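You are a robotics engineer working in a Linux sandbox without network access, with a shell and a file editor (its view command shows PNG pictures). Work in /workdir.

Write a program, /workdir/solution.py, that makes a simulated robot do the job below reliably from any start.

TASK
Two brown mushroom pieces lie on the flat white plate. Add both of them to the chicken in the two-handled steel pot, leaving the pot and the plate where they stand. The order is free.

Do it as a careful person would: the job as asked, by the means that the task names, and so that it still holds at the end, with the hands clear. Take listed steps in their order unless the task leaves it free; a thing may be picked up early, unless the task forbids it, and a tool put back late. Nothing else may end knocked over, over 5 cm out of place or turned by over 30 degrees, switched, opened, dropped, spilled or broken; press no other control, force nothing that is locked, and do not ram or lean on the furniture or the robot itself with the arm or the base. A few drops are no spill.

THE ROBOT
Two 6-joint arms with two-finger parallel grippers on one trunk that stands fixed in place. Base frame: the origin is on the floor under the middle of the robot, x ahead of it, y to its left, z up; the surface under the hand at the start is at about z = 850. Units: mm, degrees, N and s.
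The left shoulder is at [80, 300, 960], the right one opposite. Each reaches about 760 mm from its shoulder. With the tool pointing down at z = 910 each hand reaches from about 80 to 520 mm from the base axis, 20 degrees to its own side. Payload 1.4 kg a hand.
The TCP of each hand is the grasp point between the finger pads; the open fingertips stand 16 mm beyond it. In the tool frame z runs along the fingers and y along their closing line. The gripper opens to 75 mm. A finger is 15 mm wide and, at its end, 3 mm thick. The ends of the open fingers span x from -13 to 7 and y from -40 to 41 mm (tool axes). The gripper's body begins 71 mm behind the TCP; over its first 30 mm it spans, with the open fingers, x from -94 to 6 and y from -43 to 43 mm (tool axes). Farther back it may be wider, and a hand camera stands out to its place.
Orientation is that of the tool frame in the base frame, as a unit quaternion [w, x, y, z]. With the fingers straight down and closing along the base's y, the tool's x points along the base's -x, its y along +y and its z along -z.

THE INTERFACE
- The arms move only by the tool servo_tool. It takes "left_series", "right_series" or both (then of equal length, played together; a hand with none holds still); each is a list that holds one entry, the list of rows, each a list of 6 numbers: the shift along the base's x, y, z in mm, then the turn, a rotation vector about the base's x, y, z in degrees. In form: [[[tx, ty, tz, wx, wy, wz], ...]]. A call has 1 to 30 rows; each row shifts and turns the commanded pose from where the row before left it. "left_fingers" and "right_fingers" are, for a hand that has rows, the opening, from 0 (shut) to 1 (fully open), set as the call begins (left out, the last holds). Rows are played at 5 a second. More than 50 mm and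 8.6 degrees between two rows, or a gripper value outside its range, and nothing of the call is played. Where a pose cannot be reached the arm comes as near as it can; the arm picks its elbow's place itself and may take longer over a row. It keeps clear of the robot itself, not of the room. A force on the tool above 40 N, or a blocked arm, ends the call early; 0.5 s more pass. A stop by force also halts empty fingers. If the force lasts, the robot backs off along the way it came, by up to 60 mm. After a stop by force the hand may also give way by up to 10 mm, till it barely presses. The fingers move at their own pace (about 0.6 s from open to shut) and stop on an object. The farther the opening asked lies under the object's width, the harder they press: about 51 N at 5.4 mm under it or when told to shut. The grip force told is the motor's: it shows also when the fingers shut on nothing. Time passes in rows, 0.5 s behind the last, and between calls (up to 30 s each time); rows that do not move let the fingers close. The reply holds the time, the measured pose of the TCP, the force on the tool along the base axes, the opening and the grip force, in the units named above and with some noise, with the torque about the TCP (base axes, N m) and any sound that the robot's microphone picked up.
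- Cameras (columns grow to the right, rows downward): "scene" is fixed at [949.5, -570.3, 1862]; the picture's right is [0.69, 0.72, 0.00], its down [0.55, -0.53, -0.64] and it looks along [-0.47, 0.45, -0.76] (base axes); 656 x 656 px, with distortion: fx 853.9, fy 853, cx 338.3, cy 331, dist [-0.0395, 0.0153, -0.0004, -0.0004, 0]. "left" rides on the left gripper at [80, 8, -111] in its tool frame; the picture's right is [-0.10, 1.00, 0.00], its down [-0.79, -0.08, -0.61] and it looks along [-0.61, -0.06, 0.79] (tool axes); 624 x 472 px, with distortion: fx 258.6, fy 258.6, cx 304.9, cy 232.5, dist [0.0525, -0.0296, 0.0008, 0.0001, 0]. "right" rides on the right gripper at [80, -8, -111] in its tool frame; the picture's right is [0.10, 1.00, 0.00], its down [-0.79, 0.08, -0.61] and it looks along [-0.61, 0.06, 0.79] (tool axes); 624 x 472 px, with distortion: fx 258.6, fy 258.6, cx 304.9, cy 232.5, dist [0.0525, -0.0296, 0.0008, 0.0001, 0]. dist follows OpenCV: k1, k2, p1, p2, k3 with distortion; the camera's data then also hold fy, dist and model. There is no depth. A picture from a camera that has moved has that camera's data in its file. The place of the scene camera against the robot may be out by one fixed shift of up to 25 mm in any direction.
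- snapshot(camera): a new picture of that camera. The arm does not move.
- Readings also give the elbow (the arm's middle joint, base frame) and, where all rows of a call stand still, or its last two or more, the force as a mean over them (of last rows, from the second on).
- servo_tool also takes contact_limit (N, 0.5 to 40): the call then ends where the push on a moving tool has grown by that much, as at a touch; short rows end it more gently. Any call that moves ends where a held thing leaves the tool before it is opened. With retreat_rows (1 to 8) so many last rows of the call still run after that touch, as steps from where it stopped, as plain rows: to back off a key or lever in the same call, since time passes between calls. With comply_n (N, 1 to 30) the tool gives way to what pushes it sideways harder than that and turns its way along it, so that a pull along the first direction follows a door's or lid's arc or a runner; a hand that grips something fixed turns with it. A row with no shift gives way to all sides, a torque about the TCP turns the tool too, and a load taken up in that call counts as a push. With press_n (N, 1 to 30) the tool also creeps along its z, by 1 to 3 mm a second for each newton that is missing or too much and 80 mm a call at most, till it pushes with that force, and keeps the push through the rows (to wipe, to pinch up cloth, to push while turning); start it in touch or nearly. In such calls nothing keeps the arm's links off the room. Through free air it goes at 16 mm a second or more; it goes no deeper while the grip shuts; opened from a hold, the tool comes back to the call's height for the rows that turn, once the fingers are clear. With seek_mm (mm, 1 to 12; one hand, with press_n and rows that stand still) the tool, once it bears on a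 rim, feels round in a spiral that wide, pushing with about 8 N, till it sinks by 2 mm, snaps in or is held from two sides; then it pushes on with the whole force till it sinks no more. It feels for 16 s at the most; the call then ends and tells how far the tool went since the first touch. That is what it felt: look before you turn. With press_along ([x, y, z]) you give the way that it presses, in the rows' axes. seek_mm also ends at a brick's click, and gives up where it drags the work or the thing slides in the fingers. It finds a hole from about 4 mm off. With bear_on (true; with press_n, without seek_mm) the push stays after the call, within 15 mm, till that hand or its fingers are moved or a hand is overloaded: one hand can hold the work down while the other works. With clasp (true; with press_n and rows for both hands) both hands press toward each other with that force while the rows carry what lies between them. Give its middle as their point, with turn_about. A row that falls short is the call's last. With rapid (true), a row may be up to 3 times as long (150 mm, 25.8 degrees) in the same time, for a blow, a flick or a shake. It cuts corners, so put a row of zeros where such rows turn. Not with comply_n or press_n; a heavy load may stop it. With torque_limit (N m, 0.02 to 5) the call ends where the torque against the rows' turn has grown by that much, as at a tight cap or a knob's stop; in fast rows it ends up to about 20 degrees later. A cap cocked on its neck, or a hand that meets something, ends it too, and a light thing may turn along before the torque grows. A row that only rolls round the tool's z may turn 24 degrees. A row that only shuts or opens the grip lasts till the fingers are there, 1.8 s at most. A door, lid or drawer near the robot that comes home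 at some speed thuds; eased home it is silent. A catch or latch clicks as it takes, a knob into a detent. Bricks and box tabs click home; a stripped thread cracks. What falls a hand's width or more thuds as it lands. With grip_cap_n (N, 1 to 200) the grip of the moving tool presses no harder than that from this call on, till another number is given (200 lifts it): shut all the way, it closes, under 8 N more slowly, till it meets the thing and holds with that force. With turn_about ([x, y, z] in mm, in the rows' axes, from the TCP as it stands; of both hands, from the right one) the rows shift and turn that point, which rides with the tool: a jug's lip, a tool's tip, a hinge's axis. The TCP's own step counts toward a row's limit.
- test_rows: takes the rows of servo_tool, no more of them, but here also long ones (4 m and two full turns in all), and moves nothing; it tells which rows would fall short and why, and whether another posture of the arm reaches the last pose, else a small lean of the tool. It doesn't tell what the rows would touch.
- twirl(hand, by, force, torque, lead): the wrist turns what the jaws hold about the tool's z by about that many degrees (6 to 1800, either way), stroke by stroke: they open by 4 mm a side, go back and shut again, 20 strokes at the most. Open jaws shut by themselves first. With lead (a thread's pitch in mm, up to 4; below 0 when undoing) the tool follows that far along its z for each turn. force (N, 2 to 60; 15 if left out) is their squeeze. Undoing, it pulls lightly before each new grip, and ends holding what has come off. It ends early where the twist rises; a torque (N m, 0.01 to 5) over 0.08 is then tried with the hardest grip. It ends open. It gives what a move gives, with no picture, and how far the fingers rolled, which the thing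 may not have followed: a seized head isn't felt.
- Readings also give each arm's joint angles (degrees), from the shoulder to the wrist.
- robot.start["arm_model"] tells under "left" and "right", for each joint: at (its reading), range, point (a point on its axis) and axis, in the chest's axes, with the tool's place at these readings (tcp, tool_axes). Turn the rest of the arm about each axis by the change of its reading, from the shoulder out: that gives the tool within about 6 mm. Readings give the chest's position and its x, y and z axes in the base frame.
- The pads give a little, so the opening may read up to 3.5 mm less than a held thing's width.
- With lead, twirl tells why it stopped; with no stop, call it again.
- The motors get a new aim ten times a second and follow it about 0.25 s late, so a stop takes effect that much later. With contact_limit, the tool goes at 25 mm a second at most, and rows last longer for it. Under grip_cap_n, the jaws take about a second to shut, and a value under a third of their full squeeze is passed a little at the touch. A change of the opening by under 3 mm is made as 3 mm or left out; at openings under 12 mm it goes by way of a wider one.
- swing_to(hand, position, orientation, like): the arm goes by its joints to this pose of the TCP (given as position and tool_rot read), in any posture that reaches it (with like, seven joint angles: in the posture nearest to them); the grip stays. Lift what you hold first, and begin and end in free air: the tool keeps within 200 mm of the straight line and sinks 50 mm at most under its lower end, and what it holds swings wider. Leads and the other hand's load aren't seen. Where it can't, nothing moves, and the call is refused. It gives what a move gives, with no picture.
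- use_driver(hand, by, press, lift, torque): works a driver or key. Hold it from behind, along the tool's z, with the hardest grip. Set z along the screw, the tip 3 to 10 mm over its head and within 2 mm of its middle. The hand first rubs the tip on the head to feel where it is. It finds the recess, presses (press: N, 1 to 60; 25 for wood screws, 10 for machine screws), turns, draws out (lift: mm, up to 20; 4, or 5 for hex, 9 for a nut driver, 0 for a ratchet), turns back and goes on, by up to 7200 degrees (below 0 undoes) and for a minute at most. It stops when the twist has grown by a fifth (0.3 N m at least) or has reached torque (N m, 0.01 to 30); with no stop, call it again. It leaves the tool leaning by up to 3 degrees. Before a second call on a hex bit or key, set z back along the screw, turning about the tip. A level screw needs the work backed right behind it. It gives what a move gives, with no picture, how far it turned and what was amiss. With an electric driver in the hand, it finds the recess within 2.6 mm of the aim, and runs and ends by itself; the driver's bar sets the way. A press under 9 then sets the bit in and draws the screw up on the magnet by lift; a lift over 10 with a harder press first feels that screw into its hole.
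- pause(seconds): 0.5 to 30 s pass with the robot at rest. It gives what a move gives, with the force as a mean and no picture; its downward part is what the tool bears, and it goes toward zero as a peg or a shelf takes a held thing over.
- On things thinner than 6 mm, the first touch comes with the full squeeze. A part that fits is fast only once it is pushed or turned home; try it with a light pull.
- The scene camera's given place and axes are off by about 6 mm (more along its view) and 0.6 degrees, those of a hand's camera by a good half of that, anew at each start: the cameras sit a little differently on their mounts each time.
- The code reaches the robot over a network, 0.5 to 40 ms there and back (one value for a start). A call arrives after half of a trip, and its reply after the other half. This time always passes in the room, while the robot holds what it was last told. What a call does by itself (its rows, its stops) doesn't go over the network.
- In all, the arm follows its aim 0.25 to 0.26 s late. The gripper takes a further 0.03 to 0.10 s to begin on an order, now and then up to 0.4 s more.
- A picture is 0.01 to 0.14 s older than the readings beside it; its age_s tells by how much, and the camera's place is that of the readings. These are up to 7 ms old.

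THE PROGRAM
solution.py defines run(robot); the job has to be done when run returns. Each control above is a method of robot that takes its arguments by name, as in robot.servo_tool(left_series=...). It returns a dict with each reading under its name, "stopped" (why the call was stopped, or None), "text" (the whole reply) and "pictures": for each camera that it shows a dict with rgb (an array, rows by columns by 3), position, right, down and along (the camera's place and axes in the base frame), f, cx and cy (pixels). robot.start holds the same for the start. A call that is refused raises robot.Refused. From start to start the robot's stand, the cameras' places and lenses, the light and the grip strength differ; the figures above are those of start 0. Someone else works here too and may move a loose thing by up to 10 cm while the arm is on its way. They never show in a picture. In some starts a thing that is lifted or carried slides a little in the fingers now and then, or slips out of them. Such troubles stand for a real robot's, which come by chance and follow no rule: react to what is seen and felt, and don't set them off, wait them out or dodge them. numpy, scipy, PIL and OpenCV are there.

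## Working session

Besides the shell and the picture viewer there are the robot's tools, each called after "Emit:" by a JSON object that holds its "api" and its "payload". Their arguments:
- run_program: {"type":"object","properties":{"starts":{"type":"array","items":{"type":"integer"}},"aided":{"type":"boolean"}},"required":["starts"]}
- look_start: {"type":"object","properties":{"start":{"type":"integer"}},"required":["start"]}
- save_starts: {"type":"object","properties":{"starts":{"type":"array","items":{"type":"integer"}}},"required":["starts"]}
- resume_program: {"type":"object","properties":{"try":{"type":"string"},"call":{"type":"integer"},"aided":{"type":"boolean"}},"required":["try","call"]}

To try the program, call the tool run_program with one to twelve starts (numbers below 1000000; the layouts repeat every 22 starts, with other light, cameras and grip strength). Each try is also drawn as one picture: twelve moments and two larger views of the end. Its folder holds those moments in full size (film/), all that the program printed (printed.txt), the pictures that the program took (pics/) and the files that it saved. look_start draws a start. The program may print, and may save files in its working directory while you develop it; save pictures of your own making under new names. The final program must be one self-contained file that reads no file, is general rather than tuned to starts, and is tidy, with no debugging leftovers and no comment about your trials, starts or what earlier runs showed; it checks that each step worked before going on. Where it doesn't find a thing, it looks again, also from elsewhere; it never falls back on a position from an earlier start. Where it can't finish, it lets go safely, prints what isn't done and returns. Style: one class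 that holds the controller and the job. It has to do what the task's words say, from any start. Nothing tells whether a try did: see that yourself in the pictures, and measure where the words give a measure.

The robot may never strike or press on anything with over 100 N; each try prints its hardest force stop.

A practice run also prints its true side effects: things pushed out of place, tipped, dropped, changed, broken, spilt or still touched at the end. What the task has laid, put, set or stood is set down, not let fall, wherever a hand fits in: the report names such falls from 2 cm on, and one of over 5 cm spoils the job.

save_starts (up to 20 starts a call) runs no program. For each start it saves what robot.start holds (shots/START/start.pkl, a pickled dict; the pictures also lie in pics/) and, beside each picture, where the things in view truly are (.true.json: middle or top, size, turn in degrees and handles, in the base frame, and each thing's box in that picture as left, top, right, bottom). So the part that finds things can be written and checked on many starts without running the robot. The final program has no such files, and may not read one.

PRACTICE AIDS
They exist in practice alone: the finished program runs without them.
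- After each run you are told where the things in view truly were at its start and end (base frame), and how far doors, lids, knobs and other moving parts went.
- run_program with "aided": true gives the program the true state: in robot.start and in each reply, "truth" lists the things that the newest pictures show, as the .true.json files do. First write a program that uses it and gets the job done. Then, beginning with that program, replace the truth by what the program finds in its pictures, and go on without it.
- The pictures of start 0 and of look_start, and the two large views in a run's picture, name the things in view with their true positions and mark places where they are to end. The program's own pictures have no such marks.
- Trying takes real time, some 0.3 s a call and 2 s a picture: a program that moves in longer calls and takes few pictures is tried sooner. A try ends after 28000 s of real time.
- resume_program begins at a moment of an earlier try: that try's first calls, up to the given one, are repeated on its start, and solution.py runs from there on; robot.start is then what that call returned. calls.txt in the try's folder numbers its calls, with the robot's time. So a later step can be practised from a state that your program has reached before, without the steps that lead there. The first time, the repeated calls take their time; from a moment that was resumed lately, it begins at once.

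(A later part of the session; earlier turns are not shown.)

```bash
cd /workdir && for d in runs/007_start1 runs/008_start3 runs/009_start1 runs/010_start3; do echo == $d; ls $d; cat $d/printed.txt | head -40; done; cat shots/0/pics/000_scene.true.json | head -80
```

```text
== runs/007_start1
calls.txt
film
film.png
printed.txt
solution.py
start 106.2 w 38.4 f 0.0 [472.3  91.  875.2] None
pre 108.0 w 22.4 f 0.0 [473.3  93.  874.9] None
cap1 109.3 w 13.8 f 1.7 [473.7  93.4 876.2] None

right_position: [473.7, 93.4, 876.2]
right_tool_rot: [0.192, -0.633, 0.73, 0.17]
right_force: [-4.4, -4.8, -0.9]
right_mean force: [-6.15, -5.4, -0.15]
right_ft_torque: [0.01, -0.01, 0.05]
right_gripper_width: 13.8
right_finger_force: 1.7
right_joint angles: [40.5, 65.3, 0.0, 29.3, 62.5, 70.6, -37.4]
right_elbow: [257.0, -131.0, 1069.9]
right joints allow a turn about the tool's z of: [10.0, -80.0]
chest position: [0.1, 0.1, 960.0]
chest axes: [[1.0, 0.0, 0.0], [0.0, 1.0, 0.0], [0.0, 0.0, 1.0]]
    110.3 w 13.8 f 2.1 [473.7  93.4 876.2] None
    111.3 w 13.8 f 1.6 [473.7  93.4 876.2] None
    112.3 w 13.8 f 2.1 [473.7  93.5 876.2] None
    113.3 w 13.8 f 2.3 [473.7  93.5 876.2] None
pre 114.4 w 21.8 f 0.1 [473.5  93.3 875.7] None
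cap1.5 115.7 w 12.2 f 19.6 [472.8  93.3 875.3] None
    116.7 w 7.4 f 29.3 [473.4  93.2 875.6] None
    117.7 w 6.1 f 22.1 [473.1  93.3 875.3] None
    118.7 w 6.4 f 5.9 [473.1  93.6 875.6] None
    119.7 w 6.4 f 5.6 [473.4  93.3 875.3] None
pre 120.8 w 21.4 f 0.0 [473.1  93.5 874.8] None
cap2 123.2 w 6.4 f 5.6 [472.9  94.3 875.2] None
    124.2 w 6.4 f 5.7 [473.1  93.8 874.8] None
    125.2 w 6.4 f 5.8 [473.1  93.9 874.8] None
    126.2 w 6.4 f 5.8 [473.1  93.9 874.8] None
    127.2 w 6.4 f 5.5 [473.1  93.9 874.8] None
pre 128.3 w 21.4 f 0.0 [473.7  94.  874.5] None
cap2.5 130.8 w 6.4 f 6.7 [473.5  94.1 874.5] None
    131.8 w 6.4 f 6.6 [473.5  94.1 874.5] None
    132.8 w 6.4 f 7.0 [473.5  94.1 874.5] None
    133.8 w 6.4 f 6.9 [473.5  94.1 874.5] None
    134.8 w 6.4 f 6.8 [473.5  94.1 874.5] None
open 135.7 w 37.4 f 0.2 [474.2  94.4 874.6] None
== runs/008_start3
calls.txt
film
film.png
printed.txt
solution.py
start 109.0 w 39.1 f 0.0 [420.1 143.6 874. ] None
pre 114.7 w 32.2 f 1.1 [419.7 143.9 874.3] None
cap1 120.4 w 28.3 f 0.1 [419.6 144.3 874.2] None

right_position: [419.6, 144.3, 874.2]
right_tool_rot: [0.178, -0.655, 0.711, 0.184]
right_force: [3.0, 2.3, 3.1]
right_mean force: [3.63, 3.07, 3.28]
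right_ft_torque: [-0.04, 0.05, -0.01]
right_gripper_width: 28.3
right_finger_force: 0.1
right_joint angles: [47.9, 65.7, 0.0, 29.1, 61.9, 71.2, -33.4]
right_elbow: [235.2, -107.2, 1068.9]
right joints allow a turn about the tool's z of: [10.0, -80.0]
chest position: [-0.1, 0.1, 960.0]
chest axes: [[1.0, 0.0, 0.0], [0.0, 1.0, 0.0], [0.0, 0.0, 1.0]]
    121.4 w 28.3 f 0.5 [419.6 144.3 874.2] None
    122.4 w 28.3 f 0.4 [419.6 144.3 874.2] None
    123.4 w 28.3 f 0.9 [419.6 144.3 874.2] None
    124.4 w 28.3 f 0.3 [419.6 144.3 874.2] None
pre 126.3 w 20.3 f 0.0 [420.3 143.8 874.5] None
cap1.5 127.4 w 14.8 f 1.5 [420.1 144.1 874.5] None
    128.4 w 14.8 f 1.3 [420.1 144.1 874.5] None
    129.4 w 14.8 f 1.6 [420.1 144.1 874.5] None
    130.4 w 14.8 f 1.9 [420.1 144.1 874.5] None
    131.4 w 14.8 f 1.6 [420.1 144.1 874.5] None
pre 133.4 w 21.8 f 0.1 [420.6 143.7 874.5] None
cap2 134.7 w 13.7 f 4.9 [420.4 143.6 874.6] None
    135.7 w 13.7 f 5.2 [420.4 143.6 874.6] None
    136.7 w 13.7 f 5.0 [420.4 143.6 874.6] None
    137.7 w 13.7 f 4.8 [420.4 143.6 874.6] None
    138.7 w 13.7 f 5.2 [420.4 143.6 874.6] None
pre 140.2 w 21.8 f 0.1 [420.5 143.6 874.6] None
cap2.5 141.5 w 13.0 f 5.9 [420.5 143.6 874.5] None
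    142.5 w 13.0 f 5.1 [420.5 143.6 874.5] None
    143.6 w 13.0 f 5.3 [420.5 143.6 874.5] None
    144.6 w 13.0 f 6.5 [420.5 143.6 874.5] None
    145.6 w 13.0 f 6.0 [420.5 143.6 874.5] None
open 146.7 w 37.1 f 0.1 [420.5 143.6 874.6] None
== runs/009_start1
calls.txt
film
film.png
printed.txt
solution.py
start 106.2 w 38.4 f 0.0 [472.3  91.  875.2] None
to 18.4 107.2 w 18.6 f 0.0 [473.   91.5 875.2] None
to 17.4 109.1 w 17.6 f 0.0 [473.4  92.4 875.7] None
to 16.4 111.0 w 16.6 f 0.0 [473.6  92.7 876. ] None
to 15.4 113.5 w 15.7 f 0.3 [474.   93.4 874.6] None
to 14.4 115.6 w 13.4 f 7.5 [473.8  93.7 875. ] None
    116.6 w 13.4 f 6.9 [473.6  93.8 874.6] None
    117.6 w 13.4 f 7.5 [473.6  93.8 874.6] None
    118.6 w 13.4 f 7.1 [473.6  93.8 874.6] None
lift 119.7 w 13.4 f 7.5 [473.7  91.1 899.1] None
shake 121.1 w 13.4 f 7.3 [471.6  90.4 901.1] None
down 122.1 w 13.4 f 7.5 [470.2  91.3 874.7] stopped in row 3 (right hand): the force on the tool passed its limit at 40 N (the readings are from after the stop); the commanded pose is now the measured one
open 123.0 w 37.4 f 0.1 [470.4  91.4 875.1] None
== runs/010_start3
calls.txt
film
film.png
printed.txt
solution.py
start 45.2 w 50.9 f 0.0 [415.6  84.1 873.6] None
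to 30.9 46.1 w 31.0 f 0.0 [415.4  84.9 873.7] None
to 29.9 48.6 w 30.1 f 0.1 [415.6  84.3 873.9] None
to 28.9 50.8 w 29.0 f 0.0 [415.6  84.3 873.9] None
to 27.9 52.4 w 28.1 f 0.0 [415.6  84.3 873.9] None
to 26.9 55.0 w 26.6 f 0.0 [416.3  85.5 876.5] None
to 25.9 56.7 w 25.6 f 0.0 [416.   85.8 876.5] None
to 24.9 58.8 w 24.7 f 0.0 [416.1  85.7 876.4] None
to 23.9 61.0 w 23.6 f 0.0 [416.1  85.7 876.4] None
to 22.9 62.9 w 22.7 f 0.1 [416.1  85.7 876.4] None
to 21.9 64.5 w 22.0 f 0.7 [416.2  85.7 876.4] None
to 20.9 66.7 w 19.8 f 2.4 [416.6  86.4 877.3] None
to 19.9 68.1 w 20.0 f 1.1 [416.3  86.2 877.3] None
to 18.9 70.9 w 18.7 f 0.0 [417.7  87.2 881.3] None
to 17.9 73.1 w 17.8 f 0.1 [416.   85.5 878. ] None
    75.3 w 21.8 f 0.2 [416.   85.4 878. ] None
    76.3 w 21.8 f 0.1 [416.   85.4 878. ] None
    77.3 w 21.8 f 0.0 [416.   85.4 877.9] None
lift 78.6 w 21.8 f 0.1 [417.2  86.4 917.7] None
shake 79.9 w 21.8 f 0.0 [419.7  85.  922.2] None
down 81.2 w 21.8 f 0.0 [420.5  87.2 879.3] None
open 82.2 w 36.7 f 0.1 [420.1  87.  877.9] None
{"time_s": 0.0, "things": [{"name": "mushroom piece", "centre": [421.0, 149.0, 863.0], "size": [33.0, 16.0, 13.0], "yaw": -90.0, "tilt": 2, "foot_top_z": [856.0, 870.0], "box": [439, 323, 457, 339]}, {"name": "pot", "top": [560.0, -130.0, 854.0], "size": [142.0, 142.0], "yaw": -90.0}, {"name": "mushroom piece", "centre": [418.0, 90.0, 862.0], "size": [33.0, 26.0, 14.0], "yaw": -90.0, "tilt": 12, "foot_top_z": [852.0, 872.0], "box": [408, 342, 431, 360]}, {"name": "chicken piece", "centre": [488.0, -167.0, 908.0], "size": [38.0, 31.0, 25.0], "yaw": -98.0, "tilt": 27, "foot_top_z": [886.0, 930.0], "box": [317, 452, 346, 477]}, {"name": "chicken piece", "centre": [523.0, -193.0, 904.0], "size": [59.0, 43.0, 36.0], "yaw": -151.0, "tilt": 33, "foot_top_z":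 [870.0, 938.0], "box": [316, 476, 359, 514]}, {"name": "chicken piece", "centre": [534.0, -191.0, 865.0], "size": [47.0, 45.0, 21.0], "yaw": -24.0, "tilt": 0, "foot_top_z": [854.0, 875.0], "box": [334, 508, 355, 522]}, {"name": "side plate", "centre": [420.0, 120.0, 860.0], "size": [200.0, 197.0, 20.0], "yaw": -90.0, "tilt": 0, "foot_top_z": [850.0, 870.0], "box": [370, 292, 501, 390]}, {"name": "chicken piece", "centre": [511.0, -141.0, 897.0], "size": [61.0, 40.0, 33.0], "yaw": -84.0, "tilt": 5, "foot_top_z": [878.0, 916.0], "box": [337, 449, 374, 485]}, {"name": "chicken piece", "centre": [547.0, -161.0, 890.0], "size": [47.0, 42.0, 33.0], "yaw": -140.0, "tilt": 28, "foot_top_z": [863.0, 917.0], "box": [352, 480, 383, 513]}, {"name": "chicken piece", "centre": [589.0, -200.0, 892.0], "size": [59.0, 38.0, 35.0], "yaw": -156.0, "tilt": 23, "foot_top_z": [868.0, 916.0], "box": [348, 520, 393, 534]}, {"name": "chicken piece", "centre": [499.0, -104.0, 869.0], "size": [48.0, 43.0, 30.0], "yaw": -114.0, "tilt": 0, "foot_top_z": [854.0, 884.0], "box": [355, 443, 378, 466]}, {"name": "ginger slice", "centre": [538.0, -128.0, 889.0], "size": [26.0, 20.0, 9.0], "yaw": -93.0, "tilt": 38, "foot_top_z": [877.0, 901.0], "box": [368, 469, 384, 484]}, {"name": "chicken piece", "centre": [485.0, -94.0, 892.0], "size": [32.0, 24.0, 22.0], "yaw": -123.0, "tilt": 108, "foot_top_z": [876.0, 908.0], "box": [354, 431, 379, 449]}, {"name": "ginger slice", "centre": [561.0, -138.0, 903.0], "size": [18.0, 14.0, 7.0], "yaw": -1.0, "tilt": 11, "foot_top_z": [897.0, 908.0], "box": [378, 480, 390, 494]}, {"name": "chicken piece", "centre": [542.0, -114.0, 869.0], "size": [44.0, 44.0, 31.0], "yaw": -128.0, "tilt": 4, "foot_top_z": [852.0, 886.0], "box": [373, 465, 380, 485]}, {"name": "steel pot",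 "centre": [560.0, -130.0, 901.0], "size": [300.0, 207.0, 102.0], "yaw": -90.0, "tilt": 0, "foot_top_z": [850.0, 952.0], "handles": [[560.0, -275.0, 948.0], [552.0, 14.0, 948.0]], "box": [286, 383, 483, 570]}]}
```

```bash
cd /workdir && cat runs/009_start1/solution.py; cat > solution.py <<'EOF'
import numpy as np
def run(robot):
    Z=[[[0]*6]]; last=[robot.start]; out=[]
    def f(o,**k):
        t=last[0]['time']; r=robot.servo_tool(right_series=Z,right_fingers=o/75,**k); last[0]=r
        return r['right_gripper_width'], r['right_finger_force'], round(r['time']-t,1)
    def p():
        r=robot.pause(seconds=0.5); last[0]=r; return r['right_gripper_width'], r['right_finger_force']
    def pr(*a): out.append(' '.join(str(x) for x in a)); open('out.txt','w').write('\n'.join(out))
    pr(f(22,grip_cap_n=200))
    t=17.0
    while t>12.5:
        res=[]
        n=1
        i=0
        while i<n:
            f(t+3.5); a=f(t); b=p(); res.append((a,b)); i+=1
            if a[1]>0.35: n=5
            if a[1]>6: break
        pr(round(t,2),res,last[0]['right_position'])
        if a[1]>6: break
        t-=0.2
    pr(last[0]['text'])
    f(30)
EOF
```

```text
import numpy as np
def run(robot):
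    Z=[[[0]*6]]
    def show(tag,r): print(tag,r['time'],'w',r['right_gripper_width'],'f',r['right_finger_force'],np.round(r['right_position'],1),r['stopped'])
    def f(o,**k): return robot.servo_tool(right_series=Z,right_fingers=o/75,**k)
    show('start',robot.start); t=robot.start['right_gripper_width']-24+4
    for i in range(14):
        r=f(t,grip_cap_n=200); show(f'to {t:.1f}',r)
        if r['right_finger_force']>3: break
        f(t+3.5); t-=1
    for i in range(3): show('   ',robot.pause(seconds=0.5))
    show('lift',robot.servo_tool(right_series=[[[0,0,12,0,0,0]]*4]))
    show('shake',robot.servo_tool(right_series=[[[-20,-30,0,0,0,-5]]*2+[[20,30,0,0,0,5]]*2]))
    show('down',robot.servo_tool(right_series=[[[0,0,-12,0,0,0]]*4]))
    show('open',f(37))
    r=robot.servo_tool(right_series=[[[0,0,15,0,0,0]]*4])
```

Emit:
{"api": "resume_program", "payload": {"try": "006_start1", "call": 68}}

```text
start 1: the program ran to its end; ended at 179 s after 71 calls; force stops 0; side effects: plate is still touched; picture: runs/013_start1/film.png
truly, at the start (base frame, mm): mushroom piece middle [471.0, 99.0, 863.0], turned -90.0 degrees; mushroom piece middle [468.0, 40.0, 862.0], turned -90.0 degrees; chicken piece middle [538.0, -217.0, 908.0], turned -98.0 degrees; chicken piece middle [573.0, -243.0, 904.0], turned -151.0 degrees; chicken piece middle [561.0, -191.0, 897.0], turned -84.0 degrees; chicken piece middle [597.0, -211.0, 890.0], turned -140.0 degrees; chicken piece middle [575.0, -154.0, 896.0], turned -60.0 degrees; ginger slice middle [611.0, -188.0, 903.0], turned -1.0 degrees; steel pot middle [610.0, -180.0, 901.0], turned -90.0 degrees; chicken piece middle [634.0, -241.0, 866.0], turned 20.0 degrees; chicken piece middle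 [639.0, -250.0, 892.0], turned -156.0 degrees; side plate middle [470.0, 70.0, 860.0], turned -90.0 degrees; chicken piece middle [640.0, -205.0, 880.0], turned -133.0 degrees; chicken piece middle [625.0, -170.0, 897.0], turned -18.0 degrees; chicken piece middle [615.0, -133.0, 910.0], turned -97.0 degrees; chicken piece middle [669.0, -227.0, 879.0], turned -75.0 degrees
truly, at the end (base frame, mm): mushroom piece middle [470.0, 96.0, 863.0], turned -97.0 degrees; mushroom piece middle [584.0, -138.0, 913.0], turned -125.0 degrees; side plate middle [470.0, 70.0, 860.0], turned -90.0 degrees; trivet middle [675.0, 100.0, 859.0], turned -90.0 degrees; chicken piece middle [575.0, -154.0, 896.0], turned -60.0 degrees; chicken piece middle [615.0, -133.0, 910.0], turned -97.0 degrees; chicken piece middle [650.0, -132.0, 910.0], turned -112.0 degrees; chicken piece middle [561.0, -191.0, 897.0], turned -84.0 degrees; chicken piece middle [625.0, -170.0, 897.0], turned -18.0 degrees; steel pot middle [610.0, -180.0, 901.0], turned -90.0 degrees; ginger slice middle [611.0, -188.0, 903.0], turned -1.0 degrees; chicken piece middle [538.0, -217.0, 907.0], turned -95.0 degrees; chicken piece middle [597.0, -211.0, 890.0], turned -140.0 degrees; chicken piece middle [667.0, -182.0, 895.0], turned -37.0 degrees; chicken piece middle [640.0, -205.0, 880.0], turned -132.0 degrees; chicken piece middle [573.0, -243.0, 904.0], turned -151.0 degrees
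```

```bash
cd /workdir && cat runs/013_start1/out.txt
```

```text
(21.4, 0.0, 1.0)
17.0 [((16.6, 0.1, 0.9), (16.6, 0.1))] [473.4, 92.4, 875.5]
16.8 [((16.6, 0.1, 1.2), (16.6, 0.1))] [473.4, 92.7, 875.6]
16.6 [((16.6, 0.1, 1.3), (16.6, 0.0))] [474.0, 93.1, 876.5]
16.4 [((16.6, 0.2, 1.2), (16.6, 0.0))] [473.9, 93.6, 874.8]
16.2 [((16.6, 0.0, 1.2), (16.6, 0.1))] [474.1, 93.8, 874.8]
16.0 [((15.7, 0.7, 0.7), (15.4, 0.1)), ((15.7, 0.5, 1.2), (15.7, 0.4)), ((15.7, 0.1, 1.2), (15.7, 0.6)), ((15.7, 0.2, 1.2), (15.7, 0.1)), ((15.7, 0.0, 0.8), (15.7, 0.4))] [474.1, 94.0, 874.9]
15.8 [((15.7, 0.1, 1.2), (15.7, 0.2))] [474.1, 93.8, 874.8]
15.6 [((15.7, 0.4, 0.7), (15.7, 0.0)), ((15.7, 0.0, 0.7), (15.7, 0.0)), ((15.7, 0.0, 1.3), (15.7, 0.1)), ((15.7, 0.1, 1.2), (15.7, 0.2)), ((15.7, 0.0, 1.2), (15.7, 0.0))] [473.2, 93.7, 874.8]
15.4 [((15.7, 0.1, 1.2), (15.7, 0.2))] [473.3, 93.8, 874.8]
15.2 [((15.7, 0.1, 0.7), (15.7, 0.0))] [473.6, 93.9, 874.8]
15.0 [((15.0, 1.2, 1.2), (15.0, 1.8)), ((15.0, 1.4, 0.7), (15.0, 0.7)), ((15.4, 1.0, 0.7), (15.4, 0.6)), ((15.4, 0.4, 1.3), (15.4, 0.1)), ((13.8, 6.9, 1.2), (13.8, 6.8))] [473.0, 93.6, 874.6]
time: 178.0
left_position: [318.1, 423.3, 1003.8]
left_tool_rot: [-0.001, -0.001, 1.0, 0.003]
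left_force: [0.1, 0.3, -0.3]
left_mean force: [0.5, 0.02, 0.12]
left_ft_torque: [0.02, 0.01, 0.02]
left_gripper_width: 74.9
left_finger_force: 0.1
left_joint angles: [-22.0, 12.1, 0.0, 85.8, 82.1, 90.4, -21.8]
left_elbow: [129.9, 328.0, 1218.0]
right_position: [473.0, 93.6, 874.6]
right_tool_rot: [0.19, -0.632, 0.733, 0.169]
right_force: [0.3, 0.2, 0.8]
right_mean force: [0.53, 0.0, 0.97]
right_ft_torque: [-0.03, 0.03, 0.0]
right_gripper_width: 13.8
right_finger_force: 6.8
right_joint angles: [40.7, 65.3, 0.0, 29.6, 62.3, 70.9, -37.0]
right_elbow: [257.1, -131.0, 1070.0]
chest position: [0.1, 0.1, 960.0]
chest axes: [[1.0, 0.0, 0.0], [0.0, 1.0, 0.0], [0.0, 0.0, 1.0]]
```

```bash
cd /workdir && cat > solution.py <<'EOF'
import numpy as np
def run(robot):
    Z=[[[0]*6]]; last=[robot.start]; out=[]
    def f(o,**k):
        t=last[0]['time']; r=robot.servo_tool(right_series=Z,right_fingers=o/75,**k); last[0]=r
        return r['right_gripper_width'], r['right_finger_force'], round(r['time']-t,1)
    def p():
        r=robot.pause(seconds=0.5); last[0]=r; return r['right_gripper_width'], r['right_finger_force']
    def pr(*a): out.append(' '.join(str(x) for x in a)); open('out.txt','w').write('\n'.join(out))
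    W=lambda: last[0]['right_gripper_width']
    pr(f(31,grip_cap_n=200))
    for i in range(8):
        a=f(W()-2.1); b=p(); pr(a,b,last[0]['right_position'])
        if W()<28: robot.snapshot(camera='right')
        if min(a[1],b[1])>0.9: break
    for i in range(3): pr(p())
    def mv(tag,rows):
        r=robot.servo_tool(right_series=[rows]); last[0]=r; pr(tag,r['right_gripper_width'],r['right_finger_force'],r['right_position'],r['stopped'])
    mv('lift',[[0,0,12,0,0,0]]*4); robot.snapshot(camera='right')
    for i in range(3): mv('shake',[[-20,-30,0,0,0,-5]]*2+[[20,30,0,0,0,5]]*2)
    r=robot.pause(seconds=20); last[0]=r; pr(p()); robot.snapshot(camera='right')
    mv('down',[[0,0,-6,0,0,0]]*7)
    pr(f(37)); mv('up',[[0,0,15,0,0,0]]*4)
EOF
```

```text
(no output)
```

Emit:
{"api": "resume_program", "payload": {"try": "006_start3", "call": 29}}

```text
start 3: the program ran to its end; ended at 86 s after 23 calls; force stops 0; side effects: none; picture: runs/014_start3/film.png
truly, at the start (base frame, mm): mushroom piece middle [421.0, 149.0, 863.0], turned -90.0 degrees; pot top [560.0, -130.0, 854.0], turned -90.0 degrees; mushroom piece middle [418.0, 90.0, 862.0], turned -90.0 degrees; chicken piece middle [488.0, -167.0, 908.0], turned -98.0 degrees; chicken piece middle [523.0, -193.0, 904.0], turned -151.0 degrees; chicken piece middle [534.0, -191.0, 865.0], turned -24.0 degrees; side plate middle [420.0, 120.0, 860.0], turned -90.0 degrees; chicken piece middle [511.0, -141.0, 897.0], turned -84.0 degrees; chicken piece middle [547.0, -161.0, 890.0], turned -140.0 degrees; chicken piece middle [589.0, -200.0, 892.0], turned -156.0 degrees; chicken piece middle [499.0, -104.0, 869.0], turned -114.0 degrees; ginger slice middle [538.0, -128.0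, 889.0], turned -93.0 degrees; chicken piece middle [485.0, -94.0, 892.0], turned -123.0 degrees; ginger slice middle [561.0, -138.0, 903.0], turned -1.0 degrees; steel pot middle [560.0, -130.0, 901.0], turned -90.0 degrees; chicken piece middle [574.0, -140.0, 869.0], turned 51.0 degrees
truly, at the end (base frame, mm): mushroom piece middle [421.0, 149.0, 863.0], turned -90.0 degrees; pot top [560.0, -130.0, 854.0], turned -90.0 degrees; mushroom piece middle [422.0, 93.0, 862.0], turned -102.0 degrees; side plate middle [420.0, 120.0, 860.0], turned -90.0 degrees; chicken piece middle [516.0, -76.0, 892.0], turned -133.0 degrees; chicken piece middle [485.0, -94.0, 892.0], turned -123.0 degrees; chicken piece middle [545.0, -68.0, 896.0], turned -69.0 degrees; chicken piece middle [536.0, -70.0, 869.0], turned -162.0 degrees; chicken piece middle [499.0, -104.0, 869.0], turned -114.0 degrees; chicken piece middle [525.0, -104.0, 896.0], turned -60.0 degrees; trivet middle [625.0, 150.0, 859.0], turned -90.0 degrees; chicken piece middle [565.0, -83.0, 910.0], turned -97.0 degrees; chicken piece middle [600.0, -82.0, 910.0], turned -112.0 degrees; ginger slice middle [538.0, -128.0, 889.0], turned -93.0 degrees; chicken piece middle [511.0, -141.0, 897.0], turned -84.0 degrees; chicken piece middle [575.0, -120.0, 897.0], turned -18.0 degrees
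```

```bash
cd /workdir && d=$(ls -d runs/* | tail -1); cat $d/out.txt; echo; ls $d/pics; cat dev/crop.py
```

```text
(31.0, 0.0, 0.9)
(28.1, 0.1, 0.7) (28.1, 0.1) [416.8, 85.7, 874.2]
(25.4, 0.8, 1.2) (25.4, 1.8) [417.0, 86.2, 874.6]
(22.9, 3.2, 1.0) (22.9, 2.9) [418.1, 87.8, 877.2]
(22.9, 3.3)
(22.9, 2.4)
(22.9, 3.3)
lift 22.9 3.3 [415.6, 85.6, 910.6] None
shake 22.9 3.6 [417.6, 86.4, 921.3] None
shake 22.9 2.5 [418.6, 85.5, 922.9] None
shake 22.9 2.9 [417.3, 85.2, 921.1] None
(22.9, 3.4)
down 22.9 3.4 [418.3, 87.4, 883.8] None
(36.7, 0.0, 0.9)
up 36.7 0.1 [418.6, 86.3, 932.8] None
045_right.json
045_right.png
048_right.json
048_right.png
054_right.json
054_right.png
062_right.json
062_right.png
import sys,cv2,numpy as np,os
out=sys.argv[1]; cols=int(sys.argv[2]); fs=sys.argv[3:]
ims=[]
for f in fs:
    im=cv2.imread(f)[::-1,::-1]
    im=cv2.resize(im[205:325,255:405],None,fx=3,fy=3,interpolation=cv2.INTER_CUBIC)
    cv2.putText(im,f.split('/')[-3][3:]+' '+os.path.basename(f)[:3],(5,20),0,0.6,(0,255,255),2); ims.append(im)
while len(ims)%cols: ims.append(np.zeros_like(ims[0]))
cv2.imwrite(out,np.vstack([np.hstack(ims[i:i+cols]) for i in range(0,len(ims),cols)]))
```

```bash
cd /workdir && python3 dev/crop.py /tmp/m.png 2 runs/014_start3/pics/*.png
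```

```text
(no output)
```

View /tmp/m.png

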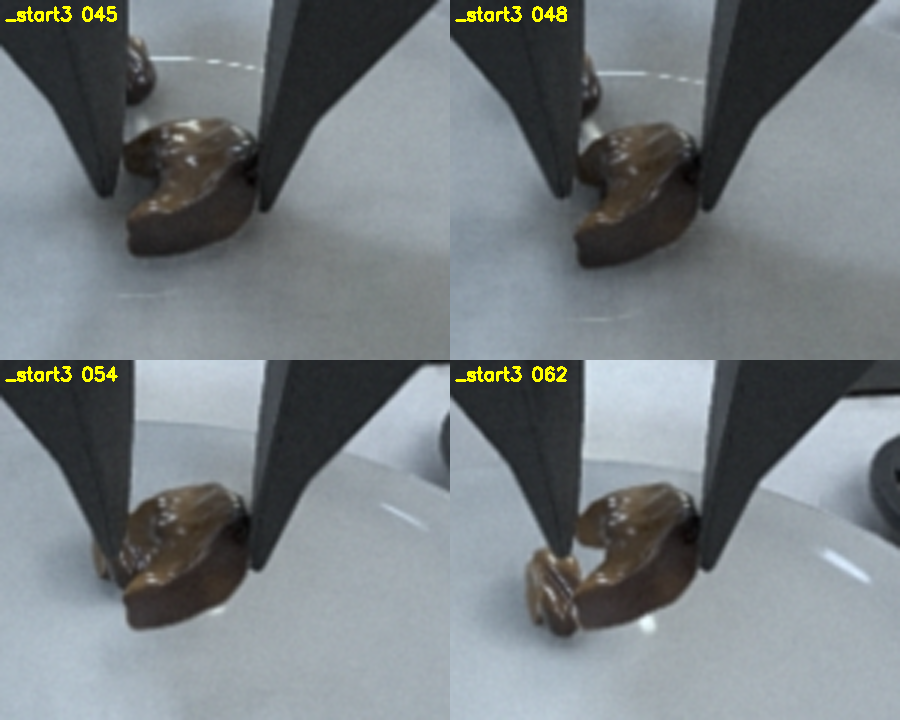

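```bash
cd /workdir && cat > solution.py <<'EOF'
import numpy as np
def run(robot):
    Z=[[[0]*6]]; last=[robot.start]; out=[]
    def f(o,**k):
        t=last[0]['time']; r=robot.servo_tool(right_series=Z,right_fingers=o/75,**k); last[0]=r
        return r['right_gripper_width'], r['right_finger_force'], round(r['time']-t,1)
    def p():
        r=robot.pause(seconds=0.5); last[0]=r; return r['right_gripper_width'], r['right_finger_force']
    def pr(*a): out.append(' '.join(str(x) for x in a)); print(out[-1])
    W=lambda: last[0]['right_gripper_width']
    pr(f(23.5,grip_cap_n=200))
    for i in range(4):
        a=f(W()-2.1); b=p(); pr(a,b,last[0]['right_position'])
    pr(*[p() for i in range(4)])
    def mv(tag,rows):
        r=robot.servo_tool(right_series=[rows]); last[0]=r; pr(tag,r['right_gripper_width'],r['right_finger_force'],r['right_position'],r['stopped'])
    r=robot.pause(seconds=30); last[0]=r; pr(p(),p(),p())
    pr(f(37)); mv('up',[[0,0,15,0,0,0]]*4)
EOF
```

```text
(no output)
```

Emit:
{"api": "resume_program", "payload": {"try": "006_start1", "call": 68}}

```text
start 1: the program ran to its end; ended at 155 s after 19 calls; force stops 0; side effects: none; picture: runs/015_start1/film.png
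truly, at the start (base frame, mm): mushroom piece middle [471.0, 99.0, 863.0], turned -90.0 degrees; mushroom piece middle [468.0, 40.0, 862.0], turned -90.0 degrees; chicken piece middle [538.0, -217.0, 908.0], turned -98.0 degrees; chicken piece middle [573.0, -243.0, 904.0], turned -151.0 degrees; chicken piece middle [561.0, -191.0, 897.0], turned -84.0 degrees; chicken piece middle [597.0, -211.0, 890.0], turned -140.0 degrees; chicken piece middle [575.0, -154.0, 896.0], turned -60.0 degrees; ginger slice middle [611.0, -188.0, 903.0], turned -1.0 degrees; steel pot middle [610.0, -180.0, 901.0], turned -90.0 degrees; chicken piece middle [634.0, -241.0, 866.0], turned 20.0 degrees; chicken piece middle [639.0, -250.0, 892.0], turned -156.0 degrees; side plate middle [470.0, 70.0, 860.0], turned -90.0 degrees; chicken piece middle [640.0, -205.0, 880.0], turned -133.0 degrees; chicken piece middle [625.0, -170.0, 897.0], turned -18.0 degrees; chicken piece middle [615.0, -133.0, 910.0], turned -97.0 degrees; chicken piece middle [669.0, -227.0, 879.0], turned -75.0 degrees
truly, at the end (base frame, mm): mushroom piece middle [471.0, 101.0, 863.0], turned -98.0 degrees; mushroom piece middle [584.0, -138.0, 913.0], turned -125.0 degrees; side plate middle [470.0, 70.0, 860.0], turned -90.0 degrees; trivet middle [675.0, 100.0, 859.0], turned -90.0 degrees; chicken piece middle [575.0, -154.0, 896.0], turned -60.0 degrees; chicken piece middle [615.0, -133.0, 910.0], turned -97.0 degrees; chicken piece middle [650.0, -132.0, 910.0], turned -112.0 degrees; chicken piece middle [561.0, -191.0, 897.0], turned -84.0 degrees; chicken piece middle [625.0, -170.0, 897.0], turned -18.0 degrees; steel pot middle [610.0, -180.0, 901.0], turned -90.0 degrees; ginger slice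 middle [611.0, -188.0, 903.0], turned -1.0 degrees; chicken piece middle [538.0, -217.0, 907.0], turned -95.0 degrees; chicken piece middle [597.0, -211.0, 890.0], turned -140.0 degrees; chicken piece middle [667.0, -182.0, 895.0], turned -37.0 degrees; chicken piece middle [640.0, -205.0, 880.0], turned -132.0 degrees; chicken piece middle [573.0, -243.0, 904.0], turned -151.0 degrees
(23.4, 0.0, 1.0)
(20.5, 0.1, 1.2) (20.5, 0.0) [473.5, 92.3, 875.7]
(17.6, 0.1, 0.7) (17.6, 0.0) [473.6, 92.4, 875.7]
(14.7, 0.1, 1.2) (14.7, 0.1) [473.8, 92.6, 875.9]
(12.8, 7.0, 0.9) (12.8, 6.2) [473.4, 93.1, 875.8]
(12.8, 6.7) (12.8, 6.3) (12.8, 6.7) (12.8, 7.0)
(12.8, 6.9) (12.8, 6.9) (12.8, 7.6)
(36.8, 0.0, 0.9)
up 36.8 0.1 [475.7, 94.7, 901.7] None
```

```bash
cd /workdir && sed -i 's/f(23.5,grip/f(22.5,grip/' solution.py
```

```text
(no output)
```

Emit:
{"api": "resume_program", "payload": {"try": "006_start1", "call": 68}}

```text
start 1: the program ran to its end; ended at 155 s after 19 calls; force stops 0; side effects: none; picture: runs/016_start1/film.png
truly, at the start (base frame, mm): mushroom piece middle [471.0, 99.0, 863.0], turned -90.0 degrees; mushroom piece middle [468.0, 40.0, 862.0], turned -90.0 degrees; chicken piece middle [538.0, -217.0, 908.0], turned -98.0 degrees; chicken piece middle [573.0, -243.0, 904.0], turned -151.0 degrees; chicken piece middle [561.0, -191.0, 897.0], turned -84.0 degrees; chicken piece middle [597.0, -211.0, 890.0], turned -140.0 degrees; chicken piece middle [575.0, -154.0, 896.0], turned -60.0 degrees; ginger slice middle [611.0, -188.0, 903.0], turned -1.0 degrees; steel pot middle [610.0, -180.0, 901.0], turned -90.0 degrees; chicken piece middle [634.0, -241.0, 866.0], turned 20.0 degrees; chicken piece middle [639.0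, -250.0, 892.0], turned -156.0 degrees; side plate middle [470.0, 70.0, 860.0], turned -90.0 degrees; chicken piece middle [640.0, -205.0, 880.0], turned -133.0 degrees; chicken piece middle [625.0, -170.0, 897.0], turned -18.0 degrees; chicken piece middle [615.0, -133.0, 910.0], turned -97.0 degrees; chicken piece middle [669.0, -227.0, 879.0], turned -75.0 degrees
truly, at the end (base frame, mm): mushroom piece middle [471.0, 100.0, 863.0], turned -97.0 degrees; mushroom piece middle [584.0, -138.0, 913.0], turned -125.0 degrees; side plate middle [470.0, 70.0, 860.0], turned -90.0 degrees; trivet middle [675.0, 100.0, 859.0], turned -90.0 degrees; chicken piece middle [575.0, -154.0, 896.0], turned -60.0 degrees; chicken piece middle [615.0, -133.0, 910.0], turned -97.0 degrees; chicken piece middle [650.0, -132.0, 910.0], turned -112.0 degrees; chicken piece middle [561.0, -191.0, 897.0], turned -84.0 degrees; chicken piece middle [625.0, -170.0, 897.0], turned -18.0 degrees; steel pot middle [610.0, -180.0, 901.0], turned -90.0 degrees; ginger slice middle [611.0, -188.0, 903.0], turned -1.0 degrees; chicken piece middle [538.0, -217.0, 907.0], turned -95.0 degrees; chicken piece middle [597.0, -211.0, 890.0], turned -140.0 degrees; chicken piece middle [667.0, -182.0, 895.0], turned -37.0 degrees; chicken piece middle [640.0, -205.0, 880.0], turned -132.0 degrees; chicken piece middle [573.0, -243.0, 904.0], turned -151.0 degrees
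(22.4, 0.0, 1.0)
(19.5, 0.1, 1.2) (19.5, 0.0) [473.5, 92.3, 875.7]
(16.6, 0.1, 0.7) (16.6, 0.0) [473.6, 92.4, 875.7]
(13.8, 1.7, 1.2) (13.8, 1.8) [473.8, 92.6, 876.0]
(12.5, 8.7, 0.9) (12.5, 7.9) [473.3, 93.2, 875.8]
(12.5, 8.4) (12.5, 8.0) (12.5, 8.4) (12.5, 8.4)
(12.5, 8.1) (12.5, 8.1) (12.5, 8.8)
(37.4, 0.0, 0.9)
up 37.4 0.1 [474.9, 91.0, 897.2] None
```

```bash
cd /workdir && sed -i 's/f(22.5,grip/f(24.4,grip/; s/range(4):$/range(5):/' solution.py && grep -n range solution.py
```

```text
12:    for i in range(5):
14:    pr(*[p() for i in range(4)])
```

Emit:
{"api": "resume_program", "payload": {"try": "006_start1", "call": 68}}

```text
start 1: the program ran to its end; ended at 157 s after 21 calls; force stops 0; side effects: mushroom broken; picture: runs/017_start1/film.png
truly, at the start (base frame, mm): mushroom piece middle [471.0, 99.0, 863.0], turned -90.0 degrees; mushroom piece middle [468.0, 40.0, 862.0], turned -90.0 degrees; chicken piece middle [538.0, -217.0, 908.0], turned -98.0 degrees; chicken piece middle [573.0, -243.0, 904.0], turned -151.0 degrees; chicken piece middle [561.0, -191.0, 897.0], turned -84.0 degrees; chicken piece middle [597.0, -211.0, 890.0], turned -140.0 degrees; chicken piece middle [575.0, -154.0, 896.0], turned -60.0 degrees; ginger slice middle [611.0, -188.0, 903.0], turned -1.0 degrees; steel pot middle [610.0, -180.0, 901.0], turned -90.0 degrees; chicken piece middle [634.0, -241.0, 866.0], turned 20.0 degrees; chicken piece middle [639.0, -250.0, 892.0], turned -156.0 degrees; side plate middle [470.0, 70.0, 860.0], turned -90.0 degrees; chicken piece middle [640.0, -205.0, 880.0], turned -133.0 degrees; chicken piece middle [625.0, -170.0, 897.0], turned -18.0 degrees; chicken piece middle [615.0, -133.0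, 910.0], turned -97.0 degrees; chicken piece middle [669.0, -227.0, 879.0], turned -75.0 degrees
truly, at the end (base frame, mm): mushroom piece middle [471.0, 101.0, 863.0], turned -97.0 degrees; mushroom piece middle [584.0, -138.0, 913.0], turned -125.0 degrees; side plate middle [470.0, 70.0, 860.0], turned -90.0 degrees; trivet middle [675.0, 100.0, 859.0], turned -90.0 degrees; chicken piece middle [575.0, -154.0, 896.0], turned -60.0 degrees; chicken piece middle [615.0, -133.0, 910.0], turned -97.0 degrees; chicken piece middle [650.0, -132.0, 910.0], turned -112.0 degrees; chicken piece middle [561.0, -191.0, 897.0], turned -84.0 degrees; chicken piece middle [625.0, -170.0, 897.0], turned -18.0 degrees; steel pot middle [610.0, -180.0, 901.0], turned -90.0 degrees; ginger slice middle [611.0, -188.0, 903.0], turned -1.0 degrees; chicken piece middle [538.0, -217.0, 907.0], turned -95.0 degrees; chicken piece middle [597.0, -211.0, 890.0], turned -140.0 degrees; chicken piece middle [667.0, -182.0, 895.0], turned -37.0 degrees; chicken piece middle [640.0, -205.0, 880.0], turned -132.0 degrees; chicken piece middle [573.0, -243.0, 904.0], turned -151.0 degrees
(24.6, 0.0, 1.0)
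(21.4, 0.1, 1.2) (21.4, 0.0) [473.5, 92.3, 875.7]
(18.6, 0.1, 1.2) (18.6, 0.0) [473.6, 92.4, 875.7]
(15.4, 0.1, 0.7) (15.4, 0.1) [473.8, 92.6, 875.9]
(13.4, 4.1, 1.2) (13.4, 4.4) [473.4, 93.2, 875.8]
(10.9, 0.6, 1.6) (10.9, 0.2) [473.8, 92.7, 875.7]
(10.9, 0.5) (10.9, 0.8) (10.9, 0.6) (10.9, 0.5)
(10.9, 1.2) (10.9, 1.3) (10.9, 0.1)
(37.1, 0.0, 0.9)
up 37.1 0.0 [476.0, 92.7, 898.7] None
```

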